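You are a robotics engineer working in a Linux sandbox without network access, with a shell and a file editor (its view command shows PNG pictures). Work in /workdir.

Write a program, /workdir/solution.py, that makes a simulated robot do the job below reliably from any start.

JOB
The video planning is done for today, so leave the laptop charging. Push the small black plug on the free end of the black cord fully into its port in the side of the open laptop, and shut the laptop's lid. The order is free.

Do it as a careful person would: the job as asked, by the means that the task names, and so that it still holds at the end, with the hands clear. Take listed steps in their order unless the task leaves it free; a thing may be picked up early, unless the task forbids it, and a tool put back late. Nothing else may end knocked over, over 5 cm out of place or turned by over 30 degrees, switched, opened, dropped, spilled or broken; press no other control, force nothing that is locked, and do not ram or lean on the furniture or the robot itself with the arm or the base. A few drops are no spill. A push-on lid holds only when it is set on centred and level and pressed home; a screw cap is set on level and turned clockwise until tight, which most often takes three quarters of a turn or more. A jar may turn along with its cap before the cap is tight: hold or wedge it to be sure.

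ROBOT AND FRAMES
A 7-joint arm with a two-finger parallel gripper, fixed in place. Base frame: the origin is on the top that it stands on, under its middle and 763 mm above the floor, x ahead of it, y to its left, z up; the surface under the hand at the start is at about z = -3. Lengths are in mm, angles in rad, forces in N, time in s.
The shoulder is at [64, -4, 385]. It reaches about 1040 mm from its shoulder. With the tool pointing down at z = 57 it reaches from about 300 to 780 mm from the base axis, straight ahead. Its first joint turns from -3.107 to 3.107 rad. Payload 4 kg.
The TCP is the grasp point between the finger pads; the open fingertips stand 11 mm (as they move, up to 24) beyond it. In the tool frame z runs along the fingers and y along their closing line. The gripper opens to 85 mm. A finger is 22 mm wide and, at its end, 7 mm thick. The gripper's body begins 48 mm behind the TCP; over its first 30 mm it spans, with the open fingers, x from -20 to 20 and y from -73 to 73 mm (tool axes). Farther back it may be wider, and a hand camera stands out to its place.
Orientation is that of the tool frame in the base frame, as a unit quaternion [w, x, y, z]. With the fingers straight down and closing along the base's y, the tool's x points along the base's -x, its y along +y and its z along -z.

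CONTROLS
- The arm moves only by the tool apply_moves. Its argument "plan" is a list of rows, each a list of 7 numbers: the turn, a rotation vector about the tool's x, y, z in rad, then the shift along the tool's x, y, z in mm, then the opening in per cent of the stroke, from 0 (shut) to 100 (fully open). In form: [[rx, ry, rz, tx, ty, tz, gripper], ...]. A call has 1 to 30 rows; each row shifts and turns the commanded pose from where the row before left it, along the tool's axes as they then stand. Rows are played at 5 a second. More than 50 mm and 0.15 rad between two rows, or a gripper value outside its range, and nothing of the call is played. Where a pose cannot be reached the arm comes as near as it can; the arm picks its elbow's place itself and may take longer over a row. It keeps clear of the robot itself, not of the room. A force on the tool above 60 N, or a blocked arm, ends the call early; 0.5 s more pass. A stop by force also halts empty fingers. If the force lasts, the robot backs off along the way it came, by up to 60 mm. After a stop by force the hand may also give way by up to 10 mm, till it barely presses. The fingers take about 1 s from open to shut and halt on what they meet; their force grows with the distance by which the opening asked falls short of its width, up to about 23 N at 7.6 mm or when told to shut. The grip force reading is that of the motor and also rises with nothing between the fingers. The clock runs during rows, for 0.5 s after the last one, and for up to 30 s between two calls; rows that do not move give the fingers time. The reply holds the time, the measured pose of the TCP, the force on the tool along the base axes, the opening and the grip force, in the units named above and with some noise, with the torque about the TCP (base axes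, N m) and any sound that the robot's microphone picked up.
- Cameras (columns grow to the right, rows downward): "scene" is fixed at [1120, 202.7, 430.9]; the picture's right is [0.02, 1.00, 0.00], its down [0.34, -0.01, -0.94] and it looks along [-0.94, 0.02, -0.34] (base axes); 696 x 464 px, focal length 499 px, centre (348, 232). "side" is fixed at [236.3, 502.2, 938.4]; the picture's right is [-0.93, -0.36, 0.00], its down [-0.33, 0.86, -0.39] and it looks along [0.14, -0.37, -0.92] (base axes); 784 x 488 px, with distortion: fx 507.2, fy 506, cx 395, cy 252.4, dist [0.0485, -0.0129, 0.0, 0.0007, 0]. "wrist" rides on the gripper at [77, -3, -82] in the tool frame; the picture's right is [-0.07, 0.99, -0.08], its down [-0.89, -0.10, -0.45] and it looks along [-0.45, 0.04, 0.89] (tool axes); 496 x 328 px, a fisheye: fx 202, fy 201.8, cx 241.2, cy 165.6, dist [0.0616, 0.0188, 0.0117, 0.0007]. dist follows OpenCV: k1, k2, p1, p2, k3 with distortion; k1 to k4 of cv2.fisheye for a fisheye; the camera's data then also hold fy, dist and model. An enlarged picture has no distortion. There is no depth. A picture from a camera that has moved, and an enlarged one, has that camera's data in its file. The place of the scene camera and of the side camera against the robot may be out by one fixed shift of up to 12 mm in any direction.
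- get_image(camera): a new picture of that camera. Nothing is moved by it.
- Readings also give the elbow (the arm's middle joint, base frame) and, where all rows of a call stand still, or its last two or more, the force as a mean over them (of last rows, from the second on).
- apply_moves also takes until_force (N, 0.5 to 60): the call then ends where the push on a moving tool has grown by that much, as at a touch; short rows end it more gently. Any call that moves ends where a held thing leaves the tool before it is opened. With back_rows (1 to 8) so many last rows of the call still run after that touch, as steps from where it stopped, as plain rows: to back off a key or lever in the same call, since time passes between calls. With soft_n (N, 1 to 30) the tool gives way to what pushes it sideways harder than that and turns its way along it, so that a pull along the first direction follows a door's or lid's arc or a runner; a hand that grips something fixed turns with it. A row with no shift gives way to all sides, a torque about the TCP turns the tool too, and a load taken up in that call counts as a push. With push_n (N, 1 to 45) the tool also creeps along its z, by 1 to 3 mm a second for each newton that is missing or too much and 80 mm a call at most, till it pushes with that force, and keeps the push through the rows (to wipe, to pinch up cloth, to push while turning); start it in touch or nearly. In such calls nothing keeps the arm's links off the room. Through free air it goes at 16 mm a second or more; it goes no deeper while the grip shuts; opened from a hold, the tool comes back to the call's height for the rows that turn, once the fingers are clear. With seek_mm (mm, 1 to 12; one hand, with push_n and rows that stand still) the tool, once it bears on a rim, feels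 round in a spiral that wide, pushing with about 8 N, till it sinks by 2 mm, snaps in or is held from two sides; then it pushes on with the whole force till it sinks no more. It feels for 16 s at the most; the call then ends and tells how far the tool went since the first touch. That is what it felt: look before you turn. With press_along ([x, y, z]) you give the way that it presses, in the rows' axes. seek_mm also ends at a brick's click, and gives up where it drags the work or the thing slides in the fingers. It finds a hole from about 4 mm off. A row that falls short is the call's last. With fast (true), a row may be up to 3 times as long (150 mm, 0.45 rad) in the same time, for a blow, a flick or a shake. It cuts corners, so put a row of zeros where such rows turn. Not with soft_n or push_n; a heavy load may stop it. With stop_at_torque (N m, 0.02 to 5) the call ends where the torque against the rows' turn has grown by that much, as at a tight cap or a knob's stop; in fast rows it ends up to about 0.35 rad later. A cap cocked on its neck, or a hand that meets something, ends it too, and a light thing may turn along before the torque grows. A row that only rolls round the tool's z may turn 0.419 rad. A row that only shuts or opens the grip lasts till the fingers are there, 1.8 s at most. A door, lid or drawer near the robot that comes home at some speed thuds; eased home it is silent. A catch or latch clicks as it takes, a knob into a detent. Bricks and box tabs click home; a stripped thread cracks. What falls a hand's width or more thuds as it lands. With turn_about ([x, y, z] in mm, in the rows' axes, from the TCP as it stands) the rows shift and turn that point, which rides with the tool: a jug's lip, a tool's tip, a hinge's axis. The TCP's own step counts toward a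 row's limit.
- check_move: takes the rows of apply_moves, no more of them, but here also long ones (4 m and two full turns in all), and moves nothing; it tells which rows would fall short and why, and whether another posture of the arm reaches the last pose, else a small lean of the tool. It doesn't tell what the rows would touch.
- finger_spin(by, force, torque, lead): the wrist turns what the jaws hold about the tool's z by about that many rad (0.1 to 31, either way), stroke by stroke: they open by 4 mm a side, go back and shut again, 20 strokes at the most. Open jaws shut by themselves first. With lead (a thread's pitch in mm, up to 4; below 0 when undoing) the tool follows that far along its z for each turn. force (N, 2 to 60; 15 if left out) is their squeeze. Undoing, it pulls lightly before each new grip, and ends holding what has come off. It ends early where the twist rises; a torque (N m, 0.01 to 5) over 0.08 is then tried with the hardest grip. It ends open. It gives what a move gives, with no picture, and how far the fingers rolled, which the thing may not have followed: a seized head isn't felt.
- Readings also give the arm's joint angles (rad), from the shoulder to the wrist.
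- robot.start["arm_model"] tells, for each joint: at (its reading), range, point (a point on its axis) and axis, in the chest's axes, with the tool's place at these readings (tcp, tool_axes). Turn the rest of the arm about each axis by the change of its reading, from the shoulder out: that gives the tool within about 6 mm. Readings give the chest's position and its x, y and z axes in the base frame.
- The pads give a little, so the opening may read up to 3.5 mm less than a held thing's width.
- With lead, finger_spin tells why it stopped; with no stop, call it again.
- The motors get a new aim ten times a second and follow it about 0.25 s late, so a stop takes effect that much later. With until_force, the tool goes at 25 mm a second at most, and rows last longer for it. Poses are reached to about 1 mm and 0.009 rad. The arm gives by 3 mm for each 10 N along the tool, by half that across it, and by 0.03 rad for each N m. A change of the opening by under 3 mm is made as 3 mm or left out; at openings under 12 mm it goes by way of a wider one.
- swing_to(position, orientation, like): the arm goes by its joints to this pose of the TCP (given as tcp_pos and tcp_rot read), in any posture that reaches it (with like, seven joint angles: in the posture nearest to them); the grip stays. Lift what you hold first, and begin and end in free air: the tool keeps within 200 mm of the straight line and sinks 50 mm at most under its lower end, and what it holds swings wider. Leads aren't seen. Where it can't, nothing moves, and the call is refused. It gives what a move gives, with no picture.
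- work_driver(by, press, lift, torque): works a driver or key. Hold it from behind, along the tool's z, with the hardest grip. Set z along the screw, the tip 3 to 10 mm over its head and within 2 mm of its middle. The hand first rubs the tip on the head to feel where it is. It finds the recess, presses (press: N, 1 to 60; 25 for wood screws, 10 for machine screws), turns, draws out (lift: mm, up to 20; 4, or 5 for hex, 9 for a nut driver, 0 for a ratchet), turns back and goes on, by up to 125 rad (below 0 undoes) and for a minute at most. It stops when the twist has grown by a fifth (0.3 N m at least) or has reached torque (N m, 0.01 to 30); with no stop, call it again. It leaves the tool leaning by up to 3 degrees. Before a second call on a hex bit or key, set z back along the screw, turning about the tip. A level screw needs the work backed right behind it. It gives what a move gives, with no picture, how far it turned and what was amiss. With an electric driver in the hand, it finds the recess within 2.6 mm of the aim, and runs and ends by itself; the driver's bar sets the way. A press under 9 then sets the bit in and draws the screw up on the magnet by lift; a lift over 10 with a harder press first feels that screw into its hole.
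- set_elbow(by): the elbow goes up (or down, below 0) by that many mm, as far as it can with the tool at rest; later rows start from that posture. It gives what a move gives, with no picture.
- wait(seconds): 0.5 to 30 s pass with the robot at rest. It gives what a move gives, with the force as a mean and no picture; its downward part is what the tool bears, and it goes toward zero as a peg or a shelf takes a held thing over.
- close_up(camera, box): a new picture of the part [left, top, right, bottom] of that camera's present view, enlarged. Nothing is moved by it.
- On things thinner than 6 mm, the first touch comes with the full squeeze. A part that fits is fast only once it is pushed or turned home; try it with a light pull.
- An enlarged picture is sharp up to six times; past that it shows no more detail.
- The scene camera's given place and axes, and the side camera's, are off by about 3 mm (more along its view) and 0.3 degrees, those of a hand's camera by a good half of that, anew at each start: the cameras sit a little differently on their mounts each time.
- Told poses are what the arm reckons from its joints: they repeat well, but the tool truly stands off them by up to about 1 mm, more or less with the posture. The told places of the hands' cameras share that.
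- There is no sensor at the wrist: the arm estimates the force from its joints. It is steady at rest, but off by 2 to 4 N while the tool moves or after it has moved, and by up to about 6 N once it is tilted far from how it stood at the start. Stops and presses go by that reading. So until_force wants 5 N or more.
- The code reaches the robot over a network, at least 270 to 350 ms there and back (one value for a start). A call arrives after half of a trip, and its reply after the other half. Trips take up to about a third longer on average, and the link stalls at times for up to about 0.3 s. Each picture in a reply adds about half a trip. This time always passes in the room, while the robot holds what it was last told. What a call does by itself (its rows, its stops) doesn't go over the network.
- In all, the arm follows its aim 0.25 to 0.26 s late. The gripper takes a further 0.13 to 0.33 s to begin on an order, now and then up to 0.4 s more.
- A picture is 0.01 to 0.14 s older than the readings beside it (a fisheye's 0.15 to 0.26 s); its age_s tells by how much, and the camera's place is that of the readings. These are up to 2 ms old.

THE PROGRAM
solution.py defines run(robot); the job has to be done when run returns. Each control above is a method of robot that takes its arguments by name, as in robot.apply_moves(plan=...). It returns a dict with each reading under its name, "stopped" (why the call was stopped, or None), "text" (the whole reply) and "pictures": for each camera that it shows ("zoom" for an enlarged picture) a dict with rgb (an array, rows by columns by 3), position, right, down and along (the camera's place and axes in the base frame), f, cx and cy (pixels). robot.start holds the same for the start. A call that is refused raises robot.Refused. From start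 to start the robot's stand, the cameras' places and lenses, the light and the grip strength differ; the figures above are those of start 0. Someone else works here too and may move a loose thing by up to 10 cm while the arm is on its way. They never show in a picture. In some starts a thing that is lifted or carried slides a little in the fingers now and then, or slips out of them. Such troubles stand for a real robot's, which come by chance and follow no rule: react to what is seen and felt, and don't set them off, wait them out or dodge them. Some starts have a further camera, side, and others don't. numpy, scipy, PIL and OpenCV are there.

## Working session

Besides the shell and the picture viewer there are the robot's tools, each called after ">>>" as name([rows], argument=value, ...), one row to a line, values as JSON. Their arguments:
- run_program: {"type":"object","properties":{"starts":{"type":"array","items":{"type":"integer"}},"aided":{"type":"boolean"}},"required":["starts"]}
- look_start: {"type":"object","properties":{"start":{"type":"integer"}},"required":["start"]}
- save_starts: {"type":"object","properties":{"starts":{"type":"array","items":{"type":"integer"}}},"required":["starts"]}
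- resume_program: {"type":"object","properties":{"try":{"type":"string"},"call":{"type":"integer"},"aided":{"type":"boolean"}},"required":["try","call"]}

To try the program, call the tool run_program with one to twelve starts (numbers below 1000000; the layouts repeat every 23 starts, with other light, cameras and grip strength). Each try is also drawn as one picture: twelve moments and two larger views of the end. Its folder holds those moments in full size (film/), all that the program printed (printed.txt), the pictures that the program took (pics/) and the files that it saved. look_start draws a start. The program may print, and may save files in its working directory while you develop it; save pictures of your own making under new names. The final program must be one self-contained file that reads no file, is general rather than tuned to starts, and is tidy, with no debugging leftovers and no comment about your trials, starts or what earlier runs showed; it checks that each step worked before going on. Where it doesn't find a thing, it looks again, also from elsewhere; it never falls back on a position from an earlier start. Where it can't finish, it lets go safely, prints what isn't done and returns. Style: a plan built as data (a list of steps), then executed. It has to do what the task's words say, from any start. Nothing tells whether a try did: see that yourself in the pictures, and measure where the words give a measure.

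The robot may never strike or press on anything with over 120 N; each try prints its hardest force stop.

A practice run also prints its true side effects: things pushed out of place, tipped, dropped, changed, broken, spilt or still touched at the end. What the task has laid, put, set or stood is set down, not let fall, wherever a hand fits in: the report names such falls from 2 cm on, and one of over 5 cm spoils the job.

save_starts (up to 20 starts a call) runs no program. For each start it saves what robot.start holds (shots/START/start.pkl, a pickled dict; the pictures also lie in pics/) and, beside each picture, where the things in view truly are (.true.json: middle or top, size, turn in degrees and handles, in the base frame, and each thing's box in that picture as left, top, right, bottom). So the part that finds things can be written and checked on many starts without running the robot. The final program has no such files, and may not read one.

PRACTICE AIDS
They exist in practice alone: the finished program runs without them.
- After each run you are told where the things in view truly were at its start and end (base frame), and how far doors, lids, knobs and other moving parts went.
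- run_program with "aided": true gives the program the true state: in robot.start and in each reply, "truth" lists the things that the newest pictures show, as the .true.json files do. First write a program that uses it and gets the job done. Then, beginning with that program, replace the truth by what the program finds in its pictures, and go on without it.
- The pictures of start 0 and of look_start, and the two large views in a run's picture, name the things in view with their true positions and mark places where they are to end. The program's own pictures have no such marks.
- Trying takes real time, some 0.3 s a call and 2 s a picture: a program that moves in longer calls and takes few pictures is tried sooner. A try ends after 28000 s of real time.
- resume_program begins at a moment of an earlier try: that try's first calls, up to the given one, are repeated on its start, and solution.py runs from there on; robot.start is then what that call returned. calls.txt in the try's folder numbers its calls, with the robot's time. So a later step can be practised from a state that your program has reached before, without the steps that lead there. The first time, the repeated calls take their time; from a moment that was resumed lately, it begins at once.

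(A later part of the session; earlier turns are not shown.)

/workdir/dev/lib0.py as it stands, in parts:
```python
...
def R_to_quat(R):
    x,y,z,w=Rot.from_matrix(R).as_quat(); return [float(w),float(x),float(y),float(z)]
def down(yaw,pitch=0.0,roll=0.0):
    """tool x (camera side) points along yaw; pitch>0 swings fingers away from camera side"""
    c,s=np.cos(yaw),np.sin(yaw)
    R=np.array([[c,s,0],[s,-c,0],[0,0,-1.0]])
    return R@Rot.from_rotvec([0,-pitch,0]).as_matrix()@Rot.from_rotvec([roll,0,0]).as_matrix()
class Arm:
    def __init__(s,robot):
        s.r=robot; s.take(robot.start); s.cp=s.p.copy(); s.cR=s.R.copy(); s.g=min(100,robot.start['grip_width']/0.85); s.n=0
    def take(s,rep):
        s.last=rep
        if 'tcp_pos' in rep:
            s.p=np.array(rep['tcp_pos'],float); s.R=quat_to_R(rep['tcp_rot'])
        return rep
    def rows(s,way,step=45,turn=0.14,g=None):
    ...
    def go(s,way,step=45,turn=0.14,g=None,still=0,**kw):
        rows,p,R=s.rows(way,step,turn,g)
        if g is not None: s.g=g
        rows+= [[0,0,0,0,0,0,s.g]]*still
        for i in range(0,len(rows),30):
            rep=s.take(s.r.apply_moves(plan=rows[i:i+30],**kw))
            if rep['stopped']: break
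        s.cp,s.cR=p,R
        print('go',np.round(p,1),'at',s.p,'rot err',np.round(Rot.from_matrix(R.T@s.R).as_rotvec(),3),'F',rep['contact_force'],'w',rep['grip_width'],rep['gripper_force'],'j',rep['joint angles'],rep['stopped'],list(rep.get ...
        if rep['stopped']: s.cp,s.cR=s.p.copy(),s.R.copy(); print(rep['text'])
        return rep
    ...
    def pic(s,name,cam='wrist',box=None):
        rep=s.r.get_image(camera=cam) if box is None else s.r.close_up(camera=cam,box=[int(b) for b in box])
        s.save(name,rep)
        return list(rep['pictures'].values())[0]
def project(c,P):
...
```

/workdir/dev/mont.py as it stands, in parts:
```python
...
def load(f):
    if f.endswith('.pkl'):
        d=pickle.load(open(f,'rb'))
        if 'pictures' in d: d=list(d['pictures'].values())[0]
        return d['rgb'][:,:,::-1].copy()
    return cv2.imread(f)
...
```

View /workdir/dev/m.png

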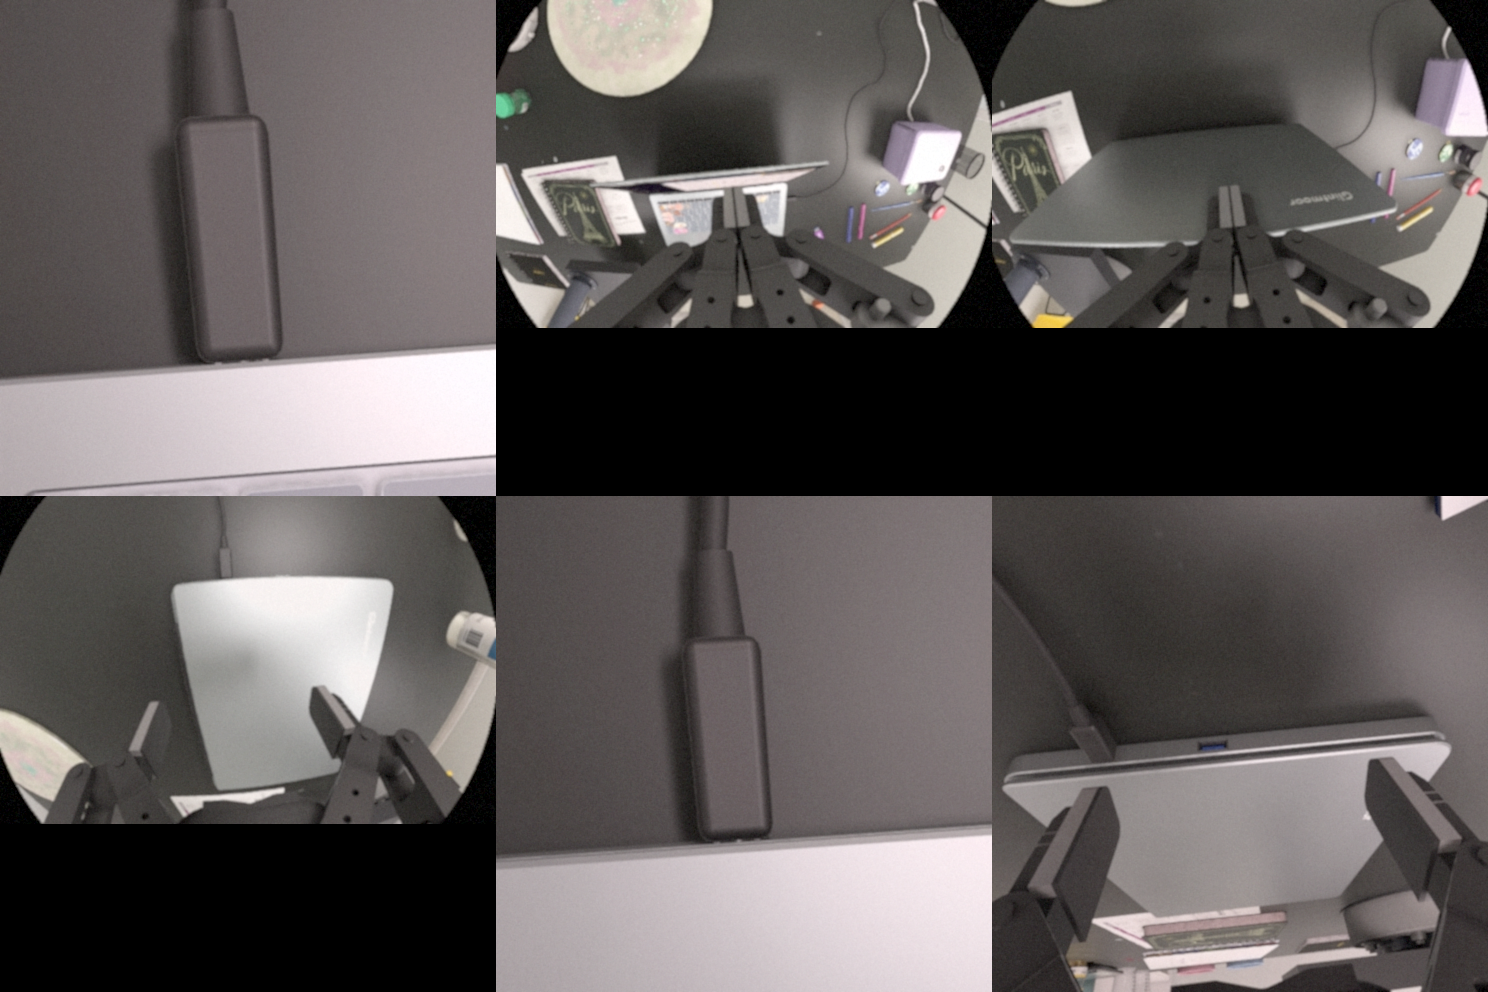

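```bash
cd /workdir; sed -i "s/^        print('go'.*/        if s.verbose: print('go',np.round(p,1),'at',s.p,'F',rep['contact_force'],'w',rep['grip_width'],rep['stopped'])/; s/; print(rep\['text'\])$//; s/^class Arm:/class Arm:\n    verbose=False/" dev/lib0.py
cat > dev/e5.py <<'E'
import builtins
LOG=open('log.txt','w')
def print(*a): builtins.print(*a,file=LOG,flush=True)
T={}
def tr(rep):
    for t in rep['truth']: T[t['name']]=t
    return [(T[n]['centre'],T[n].get('yaw',T[n].get('now')),T[n].get('tilt')) for n in('charging plug','laptop charging port','laptop lid') if n in T]
up=np.array([0,0,1.])
def zoom(A,name,c,P,half):
    P=np.array(P,float); u,v=project(c,P)[0]; r=c['f']*np.arctan(half/np.linalg.norm(P-c['position']))
    z=A.pic(name,box=[max(0,u-r),max(0,v-r),min(496,u+r),min(328,v+r)]); tr(pickle.load(open(name+'.pkl','rb'))); return z
def run(robot):
    A=Arm(robot); A.verbose=True; print(tr(robot.start))
    cam=A.R.T@(robot.start['pictures']['wrist']['position']-A.p)
    rep=A.take(robot.swing_to(position=[400,250,370],orientation=R_to_quat(down(0)),like=[0.6, 0.4, 0, 1.4, 0, 1.3, -0.4]))
    print(rep['joint angles'],rep['stopped'],tr(rep)); A.cp,A.cR=np.array([400,250,370.]),down(0)
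    def lap():
        lid=T['laptop lid']; piv=np.array(lid['pivot']); ax=-np.array(lid['axis']); ax/=np.linalg.norm(ax); return piv,ax,np.cross(up,ax),np.arctan2(ax[1],ax[0])
    piv,ax,back,ly=lap()
    c=A.pic('a'); zoom(A,'a_lap',c,piv-back*106,190); zoom(A,'a_lid',c,piv+back*60+up*100,230)
    port=piv+ax*153-back*46+[0,0,-4]
    R=down(ly); ctr=port+ax*140-back*30
    A.go([(ctr+ax*10+up*380-R@cam,R)]); print(tr(A.last))
    c=A.pic('b'); zoom(A,'b_plug',c,ctr,130); zoom(A,'b_lap',c,piv-back*106+ax*40,170)
    for k in range(3):
        plug=np.array(T['charging plug']['centre']); py=np.radians(T['charging plug']['yaw']-90); R=down(py)
        A.go([(plug+up*170-R@cam+R[:,0]*15,R)],still=1); print(tr(A.last))
        if np.linalg.norm(plug-T['charging plug']['centre'])<5: break
    c=A.pic('c'); zoom(A,'c_plug',c,plug,45)
    piv,ax,back,ly=lap(); port=piv+ax*153-back*46+[0,0,-4]
    R=down(ly)
    A.go([(port+ax*110+up*55,R)],still=1); c=A.pic('d'); zoom(A,'d_side',c,port-back*30,90); zoom(A,'d_port',c,port,35); print(tr(A.last))
    port=np.array(T['laptop charging port']['centre']); print('rel',(port-piv)@ax,(port-piv)@back,(port-piv)@up)
    A.go([(port+ax*45+up*45,R)],still=1); c=A.pic('e'); zoom(A,'e_port',c,port,30)
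    for k in range(3):
        plug=np.array(T['charging plug']['centre']); py=np.radians(T['charging plug']['yaw']-90); R=down(py); gp=plug+R[:,0]*4
        A.go([(gp+up*50,R)],g=35); print(tr(A.last))
        if np.linalg.norm(plug-T['charging plug']['centre'])<3: break
    A.go([(gp+up*32,R)],still=1); c=A.pic('f'); zoom(A,'f_plug',c,plug,28)
    A.go([(gp+up*10,R)],step=2,until_force=6); zt=A.p[2]; A.cp=A.p.copy(); print('table',zt,T['charging plug']['foot_top_z'])
    A.go([(A.cp+up*2,R)]); A.go([],g=0,still=2); zg=A.p[2]
    c=A.pic('g'); u,v=project(c,A.p+A.R@[-14,0,21])[0]; box=[u-30,v-30,u+30,v+30]
    A.pic('g_hand',box=box); print(tr(A.last),A.R.T@(T['charging plug']['centre']-A.p))
    A.go([(A.cp+up*25,R)],step=12); R=down(ly)
    A.go([(np.r_[(port+ax*45)[:2],zg+25],R)],step=20); A.pic('h_hand',box=box); print(tr(A.last),A.R.T@(T['charging plug']['centre']-A.p))
    A.go([(np.r_[(port+ax*38)[:2],zg+2],R)],step=12,still=1)
    A.go([(A.cp+np.r_[(port+ax*36)[:2],zg+2]-A.p,R)],still=1)
    A.pic('i_hand',box=box); print(tr(A.last),A.R.T@(T['charging plug']['centre']-A.p))
    A.go([(A.cp-ax*5,R)],still=1); print(tr(A.last))
    rep=A.go([],still=10,push_n=10,seek_mm=3,press_along=[-1,0,0]); print('seek',rep.get('heard'),rep['time_s'],tr(rep),A.R.T@(T['charging plug']['centre']-A.p))
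    res=[rep.get('heard'),round((T['charging plug']['centre']-lap()[0])@ax-153,1),rep['stopped'] and rep['stopped'][18:60]]
    A.pic('j_hand',box=box)
    A.go([],g=35,still=1); A.go([(A.cp+up*50,R)]); A.go([(port+ax*12+up*160-R@cam,R)],still=1); c=A.pic('k'); zoom(A,'k_seat',c,port+ax*12,30)
    piv,ax,back,ly=lap(); a0=T['laptop lid']['now']; R=down(ly+np.pi/2)
    at=lambda a,r: piv+ax*30+r*(-back*np.cos(np.radians(a))+up*np.sin(np.radians(a)))
    A.go([(A.cp+ax*60-back*20+up*100,down(ly)),(A.cp+ax*60+up*220,down(ly)),(at(a0,212)+back*35+up*110,R)],g=0)
    A.go([(at(a0,212)+back*35,R)]); way=[]
    for a in [a0,110,100,90,80,70,60,50,40,30,20,10,4]:
        way.append((at(a,212)+back*16 if a>=90 else at(a,187)+(back*np.sin(np.radians(a))+up*np.cos(np.radians(a)))*5+back*11+up*24,R))
    rep=A.go(way,step=13); res.append(rep.get('heard'))
    rep=A.go([(A.cp-up*25,R)],step=2,until_force=8); res+=[rep.get('heard'),A.p[2]-zt]; A.cp=A.p.copy()
    A.go([(A.cp+up*100,R),([400,250,370],down(0))],g=100); c=A.pic('l'); zoom(A,'l_lap',c,piv-back*106,190);zoom(A,'l_seat',c,port+ax*12,60)
    print(res); builtins.print(res)
E
cat dev/lib0.py dev/e5.py > solution.py
```

```text
(no output)
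```

>>> run_program(starts=[1,2,3,4,5,6,7,8,9,10,11,12], aided=true)

```text
start 1: the program ran to its end; ended at 79 s after 49 calls; force stops 1, the hardest at 71 N; side effects: laptop was pushed out of place; picture: runs/007_start1/film.png
truly, at the start (base frame, mm): charging plug middle [633.0, 260.0, -4.0], turned 56.0 degrees; laptop lid middle [394.0, 380.0, 82.0], turned to 127.4 degrees (shut 0.0, open 127.0); delete key middle [446.0, 198.0, 2.0], slid to -0.0 (shut 0.0, open 1.0); left arrow key middle [464.0, 196.0, 2.0], slid to -0.0 (shut 0.0, open 1.0); full stop key middle [443.0, 217.0, 2.0], slid to -0.0 (shut 0.0, open 1.0); slash key middle [462.0, 214.0, 2.0], slid to -0.0 (shut 0.0, open 1.0); right alt key middle [424.0, 200.0, 2.0], slid to -0.0 (shut 0.0, open 1.0); comma key middle [424.0, 219.0, 2.0], slid to -0.0 (shut 0.0, open 1.0); semicolon key middle [454.0, 234.0, 2.0], slid to -0.0 (shut 0.0, open 1.0); up arrow key middle [484.0, 198.0, 2.0], slid to -0.0 (shut 0.0, open 1.0); down arrow key middle [483.0, 189.0, 2.0], slid to -0.0 (shut 0.0, open 1.0); l key middle [436.0, 236.0, 2.0], slid to -0.0 (shut 0.0, open 1.0); quote key middle [473.0, 232.0, 2.0], slid to -0.0 (shut 0.0, open 1.0); right shift key middle [492.0, 211.0, 2.0], slid to -0.0 (shut 0.0, open 1.0); m key middle [405.0, 221.0, 2.0], slid to -0.0 (shut 0.0, open 1.0); k key middle [417.0, 238.0, 2.0], slid to -0.0 (shut 0.0, open 1.0)
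truly, at the end (base frame, mm): charging plug middle [482.0, 165.0, -3.0], turned 98.0 degrees; laptop lid middle [310.0, 210.0, 105.0], turned to 98.8 degrees (shut 0.0, open 127.0); volume down key middle [404.0, 181.0, 2.0], slid to -0.0 (shut 0.0, open 1.0); volume up key middle [423.0, 183.0, 2.0], slid to -0.0 (shut 0.0, open 1.0); mute key middle [385.0, 179.0, 2.0], slid to -0.0 (shut 0.0, open 1.0); power key middle [442.0, 186.0, 2.0], slid to -0.0 (shut 0.0, open 1.0); mark key middle [367.0, 176.0, 2.0], slid to -0.0 (shut 0.0, open 1.0); equals key middle [415.0, 168.0, 2.0], slid to -0.0 (shut 0.0, open 1.0); minus key middle [397.0, 166.0, 2.0], slid to -0.0 (shut 0.0, open 1.0); backspace key middle [439.0, 171.0, 2.0], slid to -0.0 (shut 0.0, open 1.0); zero key middle [378.0, 164.0, 2.0], slid to -0.0 (shut 0.0, open 1.0); play key middle [348.0, 174.0, 2.0], slid to -0.0 (shut 0.0, open 1.0); nine key middle [359.0, 161.0, 2.0], slid to -0.0 (shut 0.0, open 1.0); left bracket key middle [408.0, 149.0, 2.0], slid to -0.0 (shut 0.0, open 1.0); right bracket key middle [427.0, 151.0, 2.0], slid to -0.0 (shut 0.0, open 1.0); p key middle [389.0, 146.0, 2.0], slid to -0.0 (shut 0.0, open 1.0)
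truly, parts that move: laptop lid turns from 0 (shut) to 127 (open) degrees: 127.4 at the start, 98.8 to 127.4 on the way, 98.8 at the end; delete key slides from 0 (shut) to 1 (open) mm: -0 at the start, -0 to -0 on the way, -0 at the end; left arrow key slides from 0 (shut) to 1 (open) mm: -0 at the start, -0 to -0 on the way, -0 at the end; full stop key slides from 0 (shut) to 1 (open) mm: -0 at the start, -0 to -0 on the way, -0 at the end; slash key slides from 0 (shut) to 1 (open) mm: -0 at the start, -0 to -0 on the way, -0 at the end; right alt key slides from 0 (shut) to 1 (open) mm: -0 at the start, -0 to -0 on the way, -0 at the end; comma key slides from 0 (shut) to 1 (open) mm: -0 at the start, -0 to -0 on the way, -0 at the end; semicolon key slides from 0 (shut) to 1 (open) mm: -0 at the start, -0 to -0 on the way, -0 at the end
['snap', np.float64(9.7), None, None, None, np.float64(153.0)]

start 2: the program ran to its end; ended at 72 s after 50 calls; force stops 0; side effects: none; picture: runs/007_start2/film.png
truly, at the start (base frame, mm): charging plug middle [577.0, 321.0, -4.0], turned 82.0 degrees; laptop lid middle [308.0, 437.0, 82.0], turned to 127.4 degrees (shut 0.0, open 127.0); right arrow key middle [434.0, 261.0, 3.0], slid to -0.0 (shut 0.0, open 1.0); right shift key middle [423.0, 279.0, 3.0], slid to -0.0 (shut 0.0, open 1.0); down arrow key middle [415.0, 257.0, 3.0], slid to -0.0 (shut 0.0, open 1.0); up arrow key middle [415.0, 265.0, 3.0], slid to -0.0 (shut 0.0, open 1.0); enter key middle [428.0, 298.0, 3.0], slid to -0.0 (shut 0.0, open 1.0); backslash key middle [435.0, 316.0, 3.0], slid to -0.0 (shut 0.0, open 1.0); left arrow key middle [396.0, 261.0, 3.0], slid to -0.0 (shut 0.0, open 1.0); right bracket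 key middle [416.0, 316.0, 3.0], slid to -0.0 (shut 0.0, open 1.0); quote key middle [402.0, 298.0, 3.0], slid to -0.0 (shut 0.0, open 1.0); slash key middle [392.0, 280.0, 3.0], slid to -0.0 (shut 0.0, open 1.0); backspace key middle [430.0, 335.0, 3.0], slid to -0.0 (shut 0.0, open 1.0); delete key middle [377.0, 261.0, 3.0], slid to -0.0 (shut 0.0, open 1.0); left bracket key middle [397.0, 317.0, 3.0], slid to -0.0 (shut 0.0, open 1.0); power key middle [435.0, 349.0, 3.0], slid to -0.0 (shut 0.0, open 1.0)
truly, at the end (base frame, mm): charging plug middle [472.0, 322.0, -2.0], turned 90.0 degrees; laptop lid middle [306.0, 264.0, 7.0], turned to -0.0 degrees (shut 0.0, open 127.0); left arrow key middle [396.0, 261.0, 3.0], slid to -0.0 (shut 0.0, open 1.0); down arrow key middle [415.0, 257.0, 3.0], slid to -0.0 (shut 0.0, open 1.0); up arrow key middle [415.0, 265.0, 3.0], slid to -0.0 (shut 0.0, open 1.0); delete key middle [377.0, 261.0, 3.0], slid to -0.0 (shut 0.0, open 1.0); slash key middle [392.0, 280.0, 3.0], slid to -0.0 (shut 0.0, open 1.0); right arrow key middle [434.0, 261.0, 3.0], slid to -0.0 (shut 0.0, open 1.0); right shift key middle [423.0, 279.0, 3.0], slid to -0.0 (shut 0.0, open 1.0); full stop key middle [373.0, 280.0, 3.0], slid to -0.0 (shut 0.0, open 1.0); right alt key middle [356.0, 262.0, 3.0], slid to -0.0 (shut 0.0, open 1.0); quote key middle [401.0, 298.0, 3.0], slid to -0.0 (shut 0.0, open 1.0); semicolon key middle [382.0, 298.0, 3.0], slid to -0.0 (shut 0.0, open 1.0); comma key middle [354.0, 280.0, 3.0], slid to -0.0 (shut 0.0, open 1.0); enter key middle [428.0, 298.0, 3.0], slid to -0.0 (shut 0.0, open 1.0); l key middle [363.0, 298.0, 3.0], slid to -0.0 (shut 0.0, open 1.0)
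truly, parts that move: laptop lid turns from 0 (shut) to 127 (open) degrees: 127.4 at the start, -0 to 127.4 on the way, -0 at the end; right arrow key slides from 0 (shut) to 1 (open) mm: -0 at the start, -0 to -0 on the way, -0 at the end; right shift key slides from 0 (shut) to 1 (open) mm: -0 at the start, -0 to -0 on the way, -0 at the end; down arrow key slides from 0 (shut) to 1 (open) mm: -0 at the start, -0 to -0 on the way, -0 at the end; up arrow key slides from 0 (shut) to 1 (open) mm: -0 at the start, -0 to -0 on the way, -0 at the end; enter key slides from 0 (shut) to 1 (open) mm: -0 at the start, -0 to -0 on the way, -0 at the end; backslash key slides from 0 (shut) to 1 (open) mm: -0 at the start, -0 to -0 on the way, -0 at the end; left arrow key slides from 0 (shut) to 1 (open) mm: -0 at the start, -0 to -0 on the way, -0 at the end
['snap', np.float64(12.5), ' it sank and bears again, or is held from ', 'click', None, np.float64(18.099999999999998)]

start 3: the program crashed; ended at 60 s after 41 calls; force stops 0; side effects: none; picture: runs/007_start3/film.png
truly, at the start (base frame, mm): charging plug middle [581.0, 336.0, -1.0], turned 45.0 degrees; laptop lid middle [312.0, 429.0, 85.0], turned to 127.4 degrees (shut 0.0, open 127.0); sealed hardener bottle middle [460.0, 13.0, 69.0], turned -96.0 degrees; lid middle [674.0, 176.0, 0.0], turned 19.0 degrees; usb stick middle [609.0, 246.0, -2.0], turned 17.0 degrees; lid middle [722.0, 181.0, 0.0], turned -1.0 degrees; right arrow key middle [444.0, 257.0, 5.0], slid to -0.0 (shut 0.0, open 1.0); felt pen middle [656.0, 234.0, -1.0], turned 19.0 degrees; down arrow key middle [425.0, 252.0, 5.0], slid to -0.0 (shut 0.0, open 1.0); up arrow key middle [425.0, 261.0, 5.0],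 slid to -0.0 (shut 0.0, open 1.0); left arrow key middle [406.0, 256.0, 5.0], slid to -0.0 (shut 0.0, open 1.0)
truly, at the end (base frame, mm): charging plug middle [437.0, 319.0, 0.0], turned 89.0 degrees; laptop lid middle [273.0, 434.0, 85.0], turned to 127.4 degrees (shut 0.0, open 127.0); zero key middle [334.0, 332.0, 5.0], slid to -0.0 (shut 0.0, open 1.0); p key middle [343.0, 313.0, 5.0], slid to -0.0 (shut 0.0, open 1.0); o key middle [324.0, 313.0, 5.0], slid to -0.0 (shut 0.0, open 1.0); minus key middle [353.0, 331.0, 5.0], slid to -0.0 (shut 0.0, open 1.0); nine key middle [315.0, 332.0, 5.0], slid to -0.0 (shut 0.0, open 1.0); mute key middle [344.0, 346.0, 5.0], slid to -0.0 (shut 0.0, open 1.0); mark key middle [325.0, 346.0, 5.0], slid to -0.0 (shut 0.0, open 1.0); left bracket key middle [362.0, 313.0, 5.0], slid to -0.0 (shut 0.0, open 1.0); l key middle [329.0, 295.0, 5.0], slid to -0.0 (shut 0.0, open 1.0); semicolon key middle [348.0, 295.0, 5.0], slid to -0.0 (shut 0.0, open 1.0); i key middle [305.0, 313.0, 5.0], slid to -0.0 (shut 0.0, open 1.0); volume down key middle [363.0, 345.0, 5.0], slid to -0.0 (shut 0.0, open 1.0); equals key middle [372.0, 331.0, 5.0], slid to -0.0 (shut 0.0, open 1.0); k key middle [310.0, 295.0, 5.0], slid to -0.0 (shut 0.0, open 1.0)
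truly, parts that move: laptop lid turns from 0 (shut) to 127 (open) degrees: 127.4 at the start, 127.4 to 127.4 on the way, 127.4 at the end; right arrow key slides from 0 (shut) to 1 (open) mm: -0 at the start, -0 to -0 on the way, -0 at the end; down arrow key slides from 0 (shut) to 1 (open) mm: -0 at the start, -0 to -0 on the way, -0 at the end; up arrow key slides from 0 (shut) to 1 (open) mm: -0 at the start, -0 to -0 on the way, -0 at the end; left arrow key slides from 0 (shut) to 1 (open) mm: -0 at the start, -0 to -0 on the way, -0 at the end; delete key slides from 0 (shut) to 1 (open) mm: -0 at the start, -0 to -0 on the way, -0 at the end; slash key slides from 0 (shut) to 1 (open) mm: -0 at the start, -0 to -0 on the way, -0 at the end; full stop key slides from 0 (shut) to 1 (open) mm: -0 at the start, -0 to -0 on the way, -0 at the end
Traceback (most recent call last):
  File "solution.py", line 119, in run
    A.go([],g=35,still=1); A.go([(A.cp+up*50,R)]); A.go([(port+ax*12+up*160-R@cam,R)],still=1); c=A.pic('k'); zoom(A,'k_seat',c,port+ax*12,30)
                                                                                                              ~~~~^^^^^^^^^^^^^^^^^^^^^^^^^^^^
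  File "solution.py", line 77, in zoom
    z=A.pic(name,box=[max(0,u-r),max(0,v-r),min(496,u+r),min(328,v+r)]); tr(pickle.load(open(name+'.pkl','rb'))); return z
  File "solution.py", line 46, in pic
    rep=s.r.get_image(camera=cam) if box is None else s.r.close_up(camera=cam,box=[int(b) for b in box])
                                                      ~~~~~~~~~~~~^^^^^^^^^^^^^^^^^^^^^^^^^^^^^^^^^^^^^^
Refused: the box must be [left, top, right, bottom]

start 4: the program ran to its end; ended at 76 s after 50 calls; force stops 0; side effects: none; picture: runs/007_start4/film.png
truly, at the start (base frame, mm): charging plug middle [547.0, 328.0, 3.0], turned 72.0 degrees; laptop lid middle [302.0, 426.0, 89.0], turned to 127.4 degrees (shut 0.0, open 127.0); lid middle [347.0, -4.0, 141.0], turned 66.0 degrees; sealed hardener bottle middle [577.0, 40.0, 73.0], turned 30.0 degrees; resin bottle middle [347.0, -4.0, 72.0], turned 66.0 degrees
truly, at the end (base frame, mm): charging plug middle [472.0, 321.0, 4.0], turned 92.0 degrees; laptop lid middle [310.0, 253.0, 14.0], turned to -0.0 degrees (shut 0.0, open 127.0); lid middle [347.0, -4.0, 141.0], turned 66.0 degrees; left arrow key middle [401.0, 256.0, 9.0], slid to -0.0 (shut 0.0, open 1.0); down arrow key middle [420.0, 252.0, 9.0], slid to -0.0 (shut 0.0, open 1.0); delete key middle [382.0, 255.0, 9.0], slid to -0.0 (shut 0.0, open 1.0); up arrow key middle [419.0, 261.0, 9.0], slid to -0.0 (shut 0.0, open 1.0); slash key middle [395.0, 274.0, 9.0], slid to -0.0 (shut 0.0, open 1.0); full stop key middle [376.0, 273.0, 9.0], slid to -0.0 (shut 0.0, open 1.0); right shift key middle [426.0, 275.0, 9.0], slid to -0.0 (shut 0.0, open 1.0); right arrow key middle [438.0, 258.0, 9.0], slid to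 -0.0 (shut 0.0, open 1.0); right alt key middle [360.0, 254.0, 9.0], slid to -0.0 (shut 0.0, open 1.0); quote key middle [403.0, 293.0, 9.0], slid to -0.0 (shut 0.0, open 1.0); semicolon key middle [384.0, 292.0, 9.0], slid to -0.0 (shut 0.0, open 1.0); comma key middle [357.0, 272.0, 9.0], slid to -0.0 (shut 0.0, open 1.0); enter key middle [430.0, 294.0, 9.0], slid to -0.0 (shut 0.0, open 1.0)
truly, parts that move: laptop lid turns from 0 (shut) to 127 (open) degrees: 127.4 at the start, -0 to 127.4 on the way, -0 at the end; left arrow key slides from 0 (shut) to 1 (open) mm: -0 at the start, -0 to -0 on the way, -0 at the end; down arrow key slides from 0 (shut) to 1 (open) mm: -0 at the start, -0 to -0 on the way, -0 at the end; delete key slides from 0 (shut) to 1 (open) mm: -0 at the start, -0 to -0 on the way, -0 at the end; up arrow key slides from 0 (shut) to 1 (open) mm: -0 at the start, -0 to -0 on the way, -0 at the end; slash key slides from 0 (shut) to 1 (open) mm: -0 at the start, -0 to -0 on the way, -0 at the end; full stop key slides from 0 (shut) to 1 (open) mm: -0 at the start, -0 to -0 on the way, -0 at the end; right shift key slides from 0 (shut) to 1 (open) mm: -0 at the start, -0 to -0 on the way, -0 at the end
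['snap', np.float64(11.9), ' it sank and bears again, or is held from ', 'click', None, np.float64(18.700000000000003)]

start 5: the program ran to its end; ended at 78 s after 50 calls; force stops 0; side effects: none; picture: runs/007_start5/film.png
truly, at the start (base frame, mm): charging plug middle [619.0, 283.0, 2.0], turned 133.0 degrees; laptop lid middle [348.0, 407.0, 93.0], turned to 123.4 degrees (shut 0.0, open 127.0); page back key middle [282.0, 330.0, 9.0], slid to -0.0 (shut 0.0, open 1.0); page forward key middle [301.0, 328.0, 9.0], slid to -0.0 (shut 0.0, open 1.0); bright key middle [263.0, 331.0, 9.0], slid to -0.0 (shut 0.0, open 1.0); save key middle [320.0, 327.0, 9.0], slid to -0.0 (shut 0.0, open 1.0); dim key middle [244.0, 332.0, 9.0], slid to -0.0 (shut 0.0, open 1.0); four key middle [291.0, 315.0, 9.0], slid to -0.0 (shut 0.0, open 1.0); backup key middle [339.0, 326.0, 9.0], slid to -0.0 (shut 0.0, open 1.0); three key middle [272.0, 316.0, 9.0], slid to -0.0 (shut 0.0, open 1.0); five key middle [310.0, 314.0, 9.0], slid to -0.0 (shut 0.0, open 1.0); two key middle [253.0, 317.0, 9.0], slid to -0.0 (shut 0.0, open 1.0); six key middle [329.0, 313.0, 9.0], slid to -0.0 (shut 0.0, open 1.0); escape key middle [221.0, 333.0, 9.0], slid to -0.0 (shut 0.0, open 1.0); eject key middle [358.0, 325.0, 9.0], slid to -0.0 (shut 0.0, open 1.0); one key middle [234.0, 318.0, 9.0], slid to -0.0 (shut 0.0, open 1.0)
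truly, at the end (base frame, mm): charging plug middle [507.0, 290.0, 4.0], turned 87.0 degrees; laptop lid middle [339.0, 240.0, 13.0], turned to -0.0 degrees (shut 0.0, open 127.0); full stop key middle [406.0, 253.0, 9.0], slid to -0.0 (shut 0.0, open 1.0); comma key middle [387.0, 254.0, 9.0], slid to -0.0 (shut 0.0, open 1.0); right alt key middle [389.0, 235.0, 9.0], slid to -0.0 (shut 0.0, open 1.0); delete key middle [410.0, 234.0, 9.0], slid to -0.0 (shut 0.0, open 1.0); l key middle [398.0, 272.0, 9.0], slid to -0.0 (shut 0.0, open 1.0); slash key middle [425.0, 252.0, 9.0], slid to -0.0 (shut 0.0, open 1.0); semicolon key middle [417.0, 271.0, 9.0], slid to -0.0 (shut 0.0, open 1.0); k key middle [379.0, 273.0, 9.0], slid to -0.0 (shut 0.0, open 1.0); m key middle [368.0, 255.0, 9.0], slid to -0.0 (shut 0.0, open 1.0); left arrow key middle [429.0, 233.0, 9.0], slid to -0.0 (shut 0.0, open 1.0); o key middle [394.0, 290.0, 9.0], slid to -0.0 (shut 0.0, open 1.0); quote key middle [436.0, 270.0, 9.0], slid to -0.0 (shut 0.0, open 1.0); p key middle [413.0, 289.0, 9.0], slid to -0.0 (shut 0.0, open 1.0); j key middle [360.0, 274.0, 9.0], slid to -0.0 (shut 0.0, open 1.0)
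truly, parts that move: laptop lid turns from 0 (shut) to 127 (open) degrees: 123.4 at the start, -0 to 123.5 on the way, -0 at the end; page back key slides from 0 (shut) to 1 (open) mm: -0 at the start, -0 to -0 on the way, -0 at the end; page forward key slides from 0 (shut) to 1 (open) mm: -0 at the start, -0 to -0 on the way, -0 at the end; bright key slides from 0 (shut) to 1 (open) mm: -0 at the start, -0 to -0 on the way, -0 at the end; save key slides from 0 (shut) to 1 (open) mm: -0 at the start, -0 to -0 on the way, -0 at the end; dim key slides from 0 (shut) to 1 (open) mm: -0 at the start, -0 to -0 on the way, -0 at the end; four key slides from 0 (shut) to 1 (open) mm: -0 at the start, -0 to -0 on the way, -0 at the end; backup key slides from 0 (shut) to 1 (open) mm: -0 at the start, -0 to -0 on the way, -0 at the end
['snap', np.float64(12.0), ' it sank and bears again, or is held from ', 'click', None, np.float64(18.1)]

start 6: the program ran to its end; ended at 74 s after 50 calls; force stops 0; side effects: none; picture: runs/007_start6/film.png
truly, at the start (base frame, mm): charging plug middle [593.0, 323.0, 3.0], turned 101.0 degrees; laptop lid middle [330.0, 412.0, 89.0], turned to 127.4 degrees (shut 0.0, open 127.0); backslash key middle [462.0, 296.0, 9.0], slid to -0.0 (shut 0.0, open 1.0); enter key middle [455.0, 277.0, 9.0], slid to -0.0 (shut 0.0, open 1.0); right bracket key middle [443.0, 295.0, 9.0], slid to -0.0 (shut 0.0, open 1.0); backspace key middle [456.0, 314.0, 9.0], slid to -0.0 (shut 0.0, open 1.0); right shift key middle [451.0, 258.0, 9.0], slid to -0.0 (shut 0.0, open 1.0); quote key middle [429.0, 276.0, 9.0], slid to -0.0 (shut 0.0, open 1.0); equals key middle [433.0, 313.0, 9.0], slid to -0.0 (shut 0.0,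 open 1.0); left bracket key middle [424.0, 294.0, 9.0], slid to -0.0 (shut 0.0, open 1.0); power key middle [461.0, 328.0, 9.0], slid to -0.0 (shut 0.0, open 1.0); volume up key middle [442.0, 328.0, 9.0], slid to -0.0 (shut 0.0, open 1.0); up arrow key middle [444.0, 244.0, 9.0], slid to -0.0 (shut 0.0, open 1.0); minus key middle [414.0, 313.0, 9.0], slid to -0.0 (shut 0.0, open 1.0); right arrow key middle [463.0, 240.0, 9.0], slid to -0.0 (shut 0.0, open 1.0); volume down key middle [423.0, 327.0, 9.0], slid to -0.0 (shut 0.0, open 1.0)
truly, at the end (base frame, mm): charging plug middle [498.0, 303.0, 4.0], turned 92.0 degrees; laptop lid middle [335.0, 239.0, 13.0], turned to -0.0 degrees (shut 0.0, open 127.0); full stop key middle [401.0, 257.0, 9.0], slid to -0.0 (shut 0.0, open 1.0); delete key middle [406.0, 239.0, 9.0], slid to -0.0 (shut 0.0, open 1.0); comma key middle [382.0, 256.0, 9.0], slid to -0.0 (shut 0.0, open 1.0); right alt key middle [385.0, 238.0, 9.0], slid to -0.0 (shut 0.0, open 1.0); slash key middle [420.0, 257.0, 9.0], slid to -0.0 (shut 0.0, open 1.0); l key middle [391.0, 275.0, 9.0], slid to -0.0 (shut 0.0, open 1.0); semicolon key middle [410.0, 276.0, 9.0], slid to -0.0 (shut 0.0, open 1.0); left arrow key middle [425.0, 239.0, 9.0], slid to -0.0 (shut 0.0, open 1.0); k key middle [372.0, 275.0, 9.0], slid to -0.0 (shut 0.0, open 1.0); m key middle [363.0, 256.0, 9.0], slid to -0.0 (shut 0.0, open 1.0); quote key middle [429.0, 276.0, 9.0], slid to -0.0 (shut 0.0, open 1.0); p key middle [405.0, 294.0, 9.0], slid to -0.0 (shut 0.0, open 1.0); o key middle [386.0, 293.0, 9.0], slid to -0.0 (shut 0.0, open 1.0); up arrow key middle [444.0, 244.0, 9.0], slid to -0.0 (shut 0.0, open 1.0)
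truly, parts that move: laptop lid turns from 0 (shut) to 127 (open) degrees: 127.4 at the start, -0 to 127.4 on the way, -0 at the end; backslash key slides from 0 (shut) to 1 (open) mm: -0 at the start, -0 to -0 on the way, -0 at the end; enter key slides from 0 (shut) to 1 (open) mm: -0 at the start, -0 to -0 on the way, -0 at the end; right bracket key slides from 0 (shut) to 1 (open) mm: -0 at the start, -0 to -0 on the way, -0 at the end; backspace key slides from 0 (shut) to 1 (open) mm: -0 at the start, -0 to -0 on the way, -0 at the end; right shift key slides from 0 (shut) to 1 (open) mm: -0 at the start, -0 to -0 on the way, -0 at the end; quote key slides from 0 (shut) to 1 (open) mm: -0 at the start, -0 to -0 on the way, -0 at the end; equals key slides from 0 (shut) to 1 (open) mm: -0 at the start, -0 to -0 on the way, -0 at the end
['snap', np.float64(11.7), ' it sank and bears again, or is held from ', 'click', None, np.float64(18.0)]

start 7: the program ran to its end; ended at 80 s after 50 calls; force stops 0; side effects: none; picture: runs/007_start7/film.png
truly, at the start (base frame, mm): charging plug middle [611.0, 203.0, 3.0], turned 70.0 degrees; laptop lid middle [368.0, 386.0, 89.0], turned to 127.4 degrees (shut 0.0, open 127.0); sealed resin bottle middle [461.0, -12.0, 73.0], turned 3.0 degrees; pen pot middle [647.0, -54.0, 48.0], turned -138.0 degrees
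truly, at the end (base frame, mm): charging plug middle [524.0, 263.0, 5.0], turned 86.0 degrees; laptop lid middle [355.0, 214.0, 14.0], turned to -0.0 degrees (shut 0.0, open 127.0); k key middle [395.0, 246.0, 10.0], slid to -0.0 (shut 0.0, open 1.0); l key middle [414.0, 245.0, 10.0], slid to -0.0 (shut 0.0, open 1.0); i key middle [392.0, 265.0, 10.0], slid to -0.0 (shut 0.0, open 1.0); o key middle [411.0, 264.0, 10.0], slid to -0.0 (shut 0.0, open 1.0); comma key middle [404.0, 227.0, 10.0], slid to -0.0 (shut 0.0, open 1.0); j key middle [376.0, 247.0, 10.0], slid to -0.0 (shut 0.0, open 1.0); m key middle [385.0, 228.0, 10.0], slid to -0.0 (shut 0.0, open 1.0); u key middle [373.0, 266.0, 10.0], slid to -0.0 (shut 0.0, open 1.0); full stop key middle [423.0, 226.0, 10.0], slid to -0.0 (shut 0.0, open 1.0); p key middle [430.0, 263.0, 10.0], slid to -0.0 (shut 0.0, open 1.0); semicolon key middle [433.0, 244.0, 10.0], slid to -0.0 (shut 0.0, open 1.0); nine key middle [402.0, 283.0, 10.0], slid to -0.0 (shut 0.0, open 1.0); eight key middle [383.0, 284.0, 10.0], slid to -0.0 (shut 0.0, open 1.0); n key middle [366.0, 229.0, 10.0], slid to -0.0 (shut 0.0, open 1.0)
truly, parts that move: laptop lid turns from 0 (shut) to 127 (open) degrees: 127.4 at the start, -0 to 127.4 on the way, -0 at the end; k key slides from 0 (shut) to 1 (open) mm: -0 at the start, -0 to -0 on the way, -0 at the end; i key slides from 0 (shut) to 1 (open) mm: -0 at the start, -0 to -0 on the way, -0 at the end; l key slides from 0 (shut) to 1 (open) mm: -0 at the start, -0 to -0 on the way, -0 at the end; o key slides from 0 (shut) to 1 (open) mm: -0 at the start, -0 to -0 on the way, -0 at the end; j key slides from 0 (shut) to 1 (open) mm: -0 at the start, -0 to -0 on the way, -0 at the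 end; comma key slides from 0 (shut) to 1 (open) mm: -0 at the start, -0 to -0 on the way, -0 at the end; m key slides from 0 (shut) to 1 (open) mm: -0 at the start, -0 to -0 on the way, -0 at the end
['snap', np.float64(12.1), ' it sank and bears again, or is held from ', 'click', None, np.float64(18.1)]

start 8: the program ran to its end; ended at 75 s after 50 calls; force stops 0; side effects: none; picture: runs/007_start8/film.png
truly, at the start (base frame, mm): charging plug middle [569.0, 384.0, -1.0], turned 146.0 degrees; laptop lid middle [274.0, 455.0, 85.0], turned to 127.4 degrees (shut 0.0, open 127.0); mark key middle [331.0, 371.0, 5.0], slid to -0.0 (shut 0.0, open 1.0); play key middle [312.0, 370.0, 5.0], slid to -0.0 (shut 0.0, open 1.0); nine key middle [323.0, 356.0, 5.0], slid to -0.0 (shut 0.0, open 1.0); mute key middle [350.0, 372.0, 5.0], slid to -0.0 (shut 0.0, open 1.0); zero key middle [342.0, 357.0, 5.0], slid to -0.0 (shut 0.0, open 1.0); eight key middle [304.0, 355.0, 5.0], slid to -0.0 (shut 0.0, open 1.0); eject key middle [293.0, 368.0, 5.0], slid to -0.0 (shut 0.0, open 1.0); minus key middle [361.0, 358.0, 5.0], slid to -0.0 (shut 0.0, open 1.0); o key middle [333.0, 338.0, 5.0], slid to -0.0 (shut 0.0, open 1.0); i key middle [314.0, 337.0, 5.0], slid to -0.0 (shut 0.0, open 1.0); volume down key middle [369.0, 373.0, 5.0], slid to -0.0 (shut 0.0, open 1.0); seven key middle [285.0, 354.0, 5.0], slid to -0.0 (shut 0.0, open 1.0); p key middle [352.0, 339.0, 5.0], slid to -0.0 (shut 0.0, open 1.0); backup key middle [274.0, 367.0, 5.0], slid to -0.0 (shut 0.0, open 1.0)
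truly, at the end (base frame, mm): charging plug middle [445.0, 352.0, 0.0], turned 94.0 degrees; laptop lid middle [284.0, 282.0, 10.0], turned to -0.0 degrees (shut 0.0, open 127.0); down arrow key middle [394.0, 282.0, 5.0], slid to -0.0 (shut 0.0, open 1.0); right arrow key middle [413.0, 288.0, 5.0], slid to -0.0 (shut 0.0, open 1.0); up arrow key middle [393.0, 291.0, 5.0], slid to -0.0 (shut 0.0, open 1.0); left arrow key middle [375.0, 285.0, 5.0], slid to -0.0 (shut 0.0, open 1.0); right shift key middle [400.0, 305.0, 5.0], slid to -0.0 (shut 0.0, open 1.0); delete key middle [356.0, 284.0, 5.0], slid to -0.0 (shut 0.0, open 1.0); slash key middle [369.0, 303.0, 5.0], slid to -0.0 (shut 0.0, open 1.0); full stop key middle [350.0, 302.0, 5.0], slid to -0.0 (shut 0.0, open 1.0); right alt key middle [334.0, 283.0, 5.0], slid to -0.0 (shut 0.0, open 1.0); enter key middle [403.0, 324.0, 5.0], slid to -0.0 (shut 0.0, open 1.0); quote key middle [377.0, 322.0, 5.0], slid to -0.0 (shut 0.0, open 1.0); semicolon key middle [358.0, 321.0, 5.0], slid to -0.0 (shut 0.0, open 1.0); comma key middle [331.0, 301.0, 5.0], slid to -0.0 (shut 0.0, open 1.0); right bracket key middle [390.0, 342.0, 5.0], slid to -0.0 (shut 0.0, open 1.0)
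truly, parts that move: laptop lid turns from 0 (shut) to 127 (open) degrees: 127.4 at the start, -0 to 127.4 on the way, -0 at the end; mark key slides from 0 (shut) to 1 (open) mm: -0 at the start, -0 to -0 on the way, -0 at the end; play key slides from 0 (shut) to 1 (open) mm: -0 at the start, -0 to -0 on the way, -0 at the end; nine key slides from 0 (shut) to 1 (open) mm: -0 at the start, -0 to -0 on the way, -0 at the end; mute key slides from 0 (shut) to 1 (open) mm: -0 at the start, -0 to -0 on the way, -0 at the end; zero key slides from 0 (shut) to 1 (open) mm: -0 at the start, -0 to -0 on the way, -0 at the end; eight key slides from 0 (shut) to 1 (open) mm: -0 at the start, -0 to -0 on the way, -0 at the end; eject key slides from 0 (shut) to 1 (open) mm: -0 at the start, -0 to -0 on the way, -0 at the end
['snap', np.float64(11.6), ' it sank and bears again, or is held from ', 'click', None, np.float64(17.800000000000004)]

start 9: the program ran to its end; ended at 81 s after 50 calls; force stops 0; side effects: none; picture: runs/007_start9/film.png
truly, at the start (base frame, mm): charging plug middle [632.0, 238.0, -3.0], turned 87.0 degrees; laptop lid middle [373.0, 358.0, 91.0], turned to 120.0 degrees (shut 0.0, open 127.0); backspace key middle [478.0, 247.0, 4.0], slid to -0.0 (shut 0.0, open 1.0); backslash key middle [479.0, 228.0, 4.0], slid to -0.0 (shut 0.0, open 1.0); power key middle [485.0, 260.0, 4.0], slid to -0.0 (shut 0.0, open 1.0); right bracket key middle [460.0, 231.0, 4.0], slid to -0.0 (shut 0.0, open 1.0); enter key middle [469.0, 211.0, 4.0], slid to -0.0 (shut 0.0, open 1.0); volume up key middle [466.0, 263.0, 4.0], slid to -0.0 (shut 0.0, open 1.0); equals key middle [454.0, 251.0, 4.0], slid to -0.0 (shut 0.0, open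 1.0); left bracket key middle [442.0, 235.0, 4.0], slid to -0.0 (shut 0.0, open 1.0); volume down key middle [447.0, 267.0, 4.0], slid to -0.0 (shut 0.0, open 1.0); quote key middle [443.0, 216.0, 4.0], slid to -0.0 (shut 0.0, open 1.0); right shift key middle [461.0, 194.0, 4.0], slid to -0.0 (shut 0.0, open 1.0); minus key middle [436.0, 255.0, 4.0], slid to -0.0 (shut 0.0, open 1.0); p key middle [423.0, 238.0, 4.0], slid to -0.0 (shut 0.0, open 1.0); semicolon key middle [424.0, 219.0, 4.0], slid to -0.0 (shut 0.0, open 1.0)
truly, at the end (base frame, mm): charging plug middle [513.0, 228.0, -1.0], turned 79.0 degrees; laptop lid middle [340.0, 200.0, 8.0], turned to -0.0 degrees (shut 0.0, open 127.0); o key middle [401.0, 242.0, 4.0], slid to -0.0 (shut 0.0, open 1.0); nine key middle [395.0, 262.0, 4.0], slid to -0.0 (shut 0.0, open 1.0); i key middle [382.0, 246.0, 4.0], slid to -0.0 (shut 0.0, open 1.0); zero key middle [414.0, 259.0, 4.0], slid to -0.0 (shut 0.0, open 1.0); p key middle [420.0, 239.0, 4.0], slid to -0.0 (shut 0.0, open 1.0); l key middle [402.0, 223.0, 4.0], slid to -0.0 (shut 0.0, open 1.0); mark key middle [407.0, 274.0, 4.0], slid to -0.0 (shut 0.0, open 1.0); k key middle [384.0, 227.0, 4.0], slid to -0.0 (shut 0.0, open 1.0); eight key middle [376.0, 266.0, 4.0], slid to -0.0 (shut 0.0, open 1.0); play key middle [388.0, 278.0, 4.0], slid to -0.0 (shut 0.0, open 1.0); minus key middle [432.0, 255.0, 4.0], slid to -0.0 (shut 0.0, open 1.0); mute key middle [426.0, 271.0, 4.0], slid to -0.0 (shut 0.0, open 1.0); u key middle [364.0, 249.0, 4.0], slid to -0.0 (shut 0.0, open 1.0); semicolon key middle [421.0, 220.0, 4.0], slid to -0.0 (shut 0.0, open 1.0)
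truly, parts that move: laptop lid turns from 0 (shut) to 127 (open) degrees: 120 at the start, -0 to 120.3 on the way, -0 at the end; backspace key slides from 0 (shut) to 1 (open) mm: -0 at the start, -0 to -0 on the way, -0 at the end; backslash key slides from 0 (shut) to 1 (open) mm: -0 at the start, -0 to -0 on the way, -0 at the end; power key slides from 0 (shut) to 1 (open) mm: -0 at the start, -0 to -0 on the way, -0 at the end; right bracket key slides from 0 (shut) to 1 (open) mm: -0 at the start, -0 to -0 on the way, -0 at the end; enter key slides from 0 (shut) to 1 (open) mm: -0 at the start, -0 to -0 on the way, -0 at the end; volume up key slides from 0 (shut) to 1 (open) mm: -0 at the start, -0 to -0 on the way, -0 at the end; equals key slides from 0 (shut) to 1 (open) mm: -0 at the start, -0 to -0 on the way, -0 at the end
['snap', np.float64(12.0), ' it sank and bears again, or is held from ', 'click', None, np.float64(17.799999999999997)]

start 10: the program ran to its end; ended at 77 s after 50 calls; force stops 0; side effects: none; picture: runs/007_start10/film.png
truly, at the start (base frame, mm): charging plug middle [606.0, 331.0, 3.0], turned 153.0 degrees; laptop lid middle [302.0, 458.0, 89.0], turned to 127.4 degrees (shut 0.0, open 127.0); escape key middle [182.0, 367.0, 10.0], slid to -0.0 (shut 0.0, open 1.0); dim key middle [205.0, 367.0, 10.0], slid to -0.0 (shut 0.0, open 1.0); backtick key middle [177.0, 352.0, 10.0], slid to -0.0 (shut 0.0, open 1.0); one key middle [196.0, 353.0, 10.0], slid to -0.0 (shut 0.0, open 1.0); bright key middle [224.0, 368.0, 10.0], slid to -0.0 (shut 0.0, open 1.0); two key middle [215.0, 354.0, 10.0], slid to -0.0 (shut 0.0, open 1.0); tab key middle [183.0, 334.0, 10.0], slid to -0.0 (shut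 0.0, open 1.0); page back key middle [243.0, 369.0, 10.0], slid to -0.0 (shut 0.0, open 1.0); q key middle [207.0, 335.0, 10.0], slid to -0.0 (shut 0.0, open 1.0); three key middle [234.0, 354.0, 10.0], slid to -0.0 (shut 0.0, open 1.0); w key middle [226.0, 336.0, 10.0], slid to -0.0 (shut 0.0, open 1.0); caps lock key middle [186.0, 316.0, 10.0], slid to -0.0 (shut 0.0, open 1.0); page forward key middle [262.0, 369.0, 10.0], slid to -0.0 (shut 0.0, open 1.0); four key middle [253.0, 355.0, 10.0], slid to -0.0 (shut 0.0, open 1.0)
truly, at the end (base frame, mm): charging plug middle [469.0, 351.0, 5.0], turned 92.0 degrees; laptop lid middle [306.0, 285.0, 14.0], turned to -0.0 degrees (shut 0.0, open 127.0); down arrow key middle [416.0, 283.0, 10.0], slid to -0.0 (shut 0.0, open 1.0); left arrow key middle [397.0, 286.0, 10.0], slid to -0.0 (shut 0.0, open 1.0); delete key middle [378.0, 286.0, 10.0], slid to -0.0 (shut 0.0, open 1.0); up arrow key middle [416.0, 291.0, 10.0], slid to -0.0 (shut 0.0, open 1.0); right arrow key middle [435.0, 288.0, 10.0], slid to -0.0 (shut 0.0, open 1.0); slash key middle [391.0, 305.0, 10.0], slid to -0.0 (shut 0.0, open 1.0); right alt key middle [356.0, 285.0, 10.0], slid to -0.0 (shut 0.0, open 1.0); right shift key middle [422.0, 306.0, 10.0], slid to -0.0 (shut 0.0, open 1.0); full stop key middle [372.0, 304.0, 10.0], slid to -0.0 (shut 0.0, open 1.0); comma key middle [353.0, 303.0, 10.0], slid to -0.0 (shut 0.0, open 1.0); quote key middle [400.0, 323.0, 10.0], slid to -0.0 (shut 0.0, open 1.0); semicolon key middle [381.0, 323.0, 10.0], slid to -0.0 (shut 0.0, open 1.0); enter key middle [426.0, 324.0, 10.0], slid to -0.0 (shut 0.0, open 1.0); l key middle [362.0, 322.0, 10.0], slid to -0.0 (shut 0.0, open 1.0)
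truly, parts that move: laptop lid turns from 0 (shut) to 127 (open) degrees: 127.4 at the start, -0 to 127.4 on the way, -0 at the end; escape key slides from 0 (shut) to 1 (open) mm: -0 at the start, -0 to -0 on the way, -0 at the end; dim key slides from 0 (shut) to 1 (open) mm: -0 at the start, -0 to -0 on the way, -0 at the end; backtick key slides from 0 (shut) to 1 (open) mm: -0 at the start, -0 to -0 on the way, -0 at the end; one key slides from 0 (shut) to 1 (open) mm: -0 at the start, -0 to -0 on the way, -0 at the end; bright key slides from 0 (shut) to 1 (open) mm: -0 at the start, -0 to -0 on the way, -0 at the end; two key slides from 0 (shut) to 1 (open) mm: -0 at the start, -0 to -0 on the way, -0 at the end; tab key slides from 0 (shut) to 1 (open) mm: -0 at the start, -0 to -0 on the way, -0 at the end
['snap', np.float64(11.3), ' it sank and bears again, or is held from ', 'click', None, np.float64(17.599999999999998)]

start 11: the program ran to its end; ended at 76 s after 50 calls; force stops 0; side effects: none; picture: runs/007_start11/film.png
truly, at the start (base frame, mm): charging plug middle [623.0, 295.0, 4.0], turned 127.0 degrees; laptop lid middle [351.0, 399.0, 97.0], turned to 121.2 degrees (shut 0.0, open 127.0); trackpad middle [380.0, 180.0, 9.0], slid to -0.0 (shut 0.0, open 1.0); sealed resin bottle middle [624.0, 46.0, 74.0], turned -4.0 degrees; right alt key middle [422.0, 241.0, 11.0], slid to -0.0 (shut 0.0, open 1.0); space key middle [364.0, 233.0, 11.0], slid to -0.0 (shut 0.0, open 1.0); delete key middle [444.0, 244.0, 11.0], slid to -0.0 (shut 0.0, open 1.0); left arrow key middle [462.0, 246.0, 11.0], slid to -0.0 (shut 0.0, open 1.0); m key middle [399.0, 256.0, 11.0], slid to -0.0 (shut 0.0, open 1.0); n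 key middle [380.0, 254.0, 11.0], slid to -0.0 (shut 0.0, open 1.0); comma key middle [418.0, 259.0, 11.0], slid to -0.0 (shut 0.0, open 1.0); down arrow key middle [482.0, 244.0, 11.0], slid to -0.0 (shut 0.0, open 1.0); laptop middle [372.0, 238.0, 5.0], turned 8.0 degrees; b key middle [361.0, 251.0, 11.0], slid to -0.0 (shut 0.0, open 1.0); full stop key middle [436.0, 261.0, 11.0], slid to -0.0 (shut 0.0, open 1.0); up arrow key middle [481.0, 253.0, 11.0], slid to -0.0 (shut 0.0, open 1.0)
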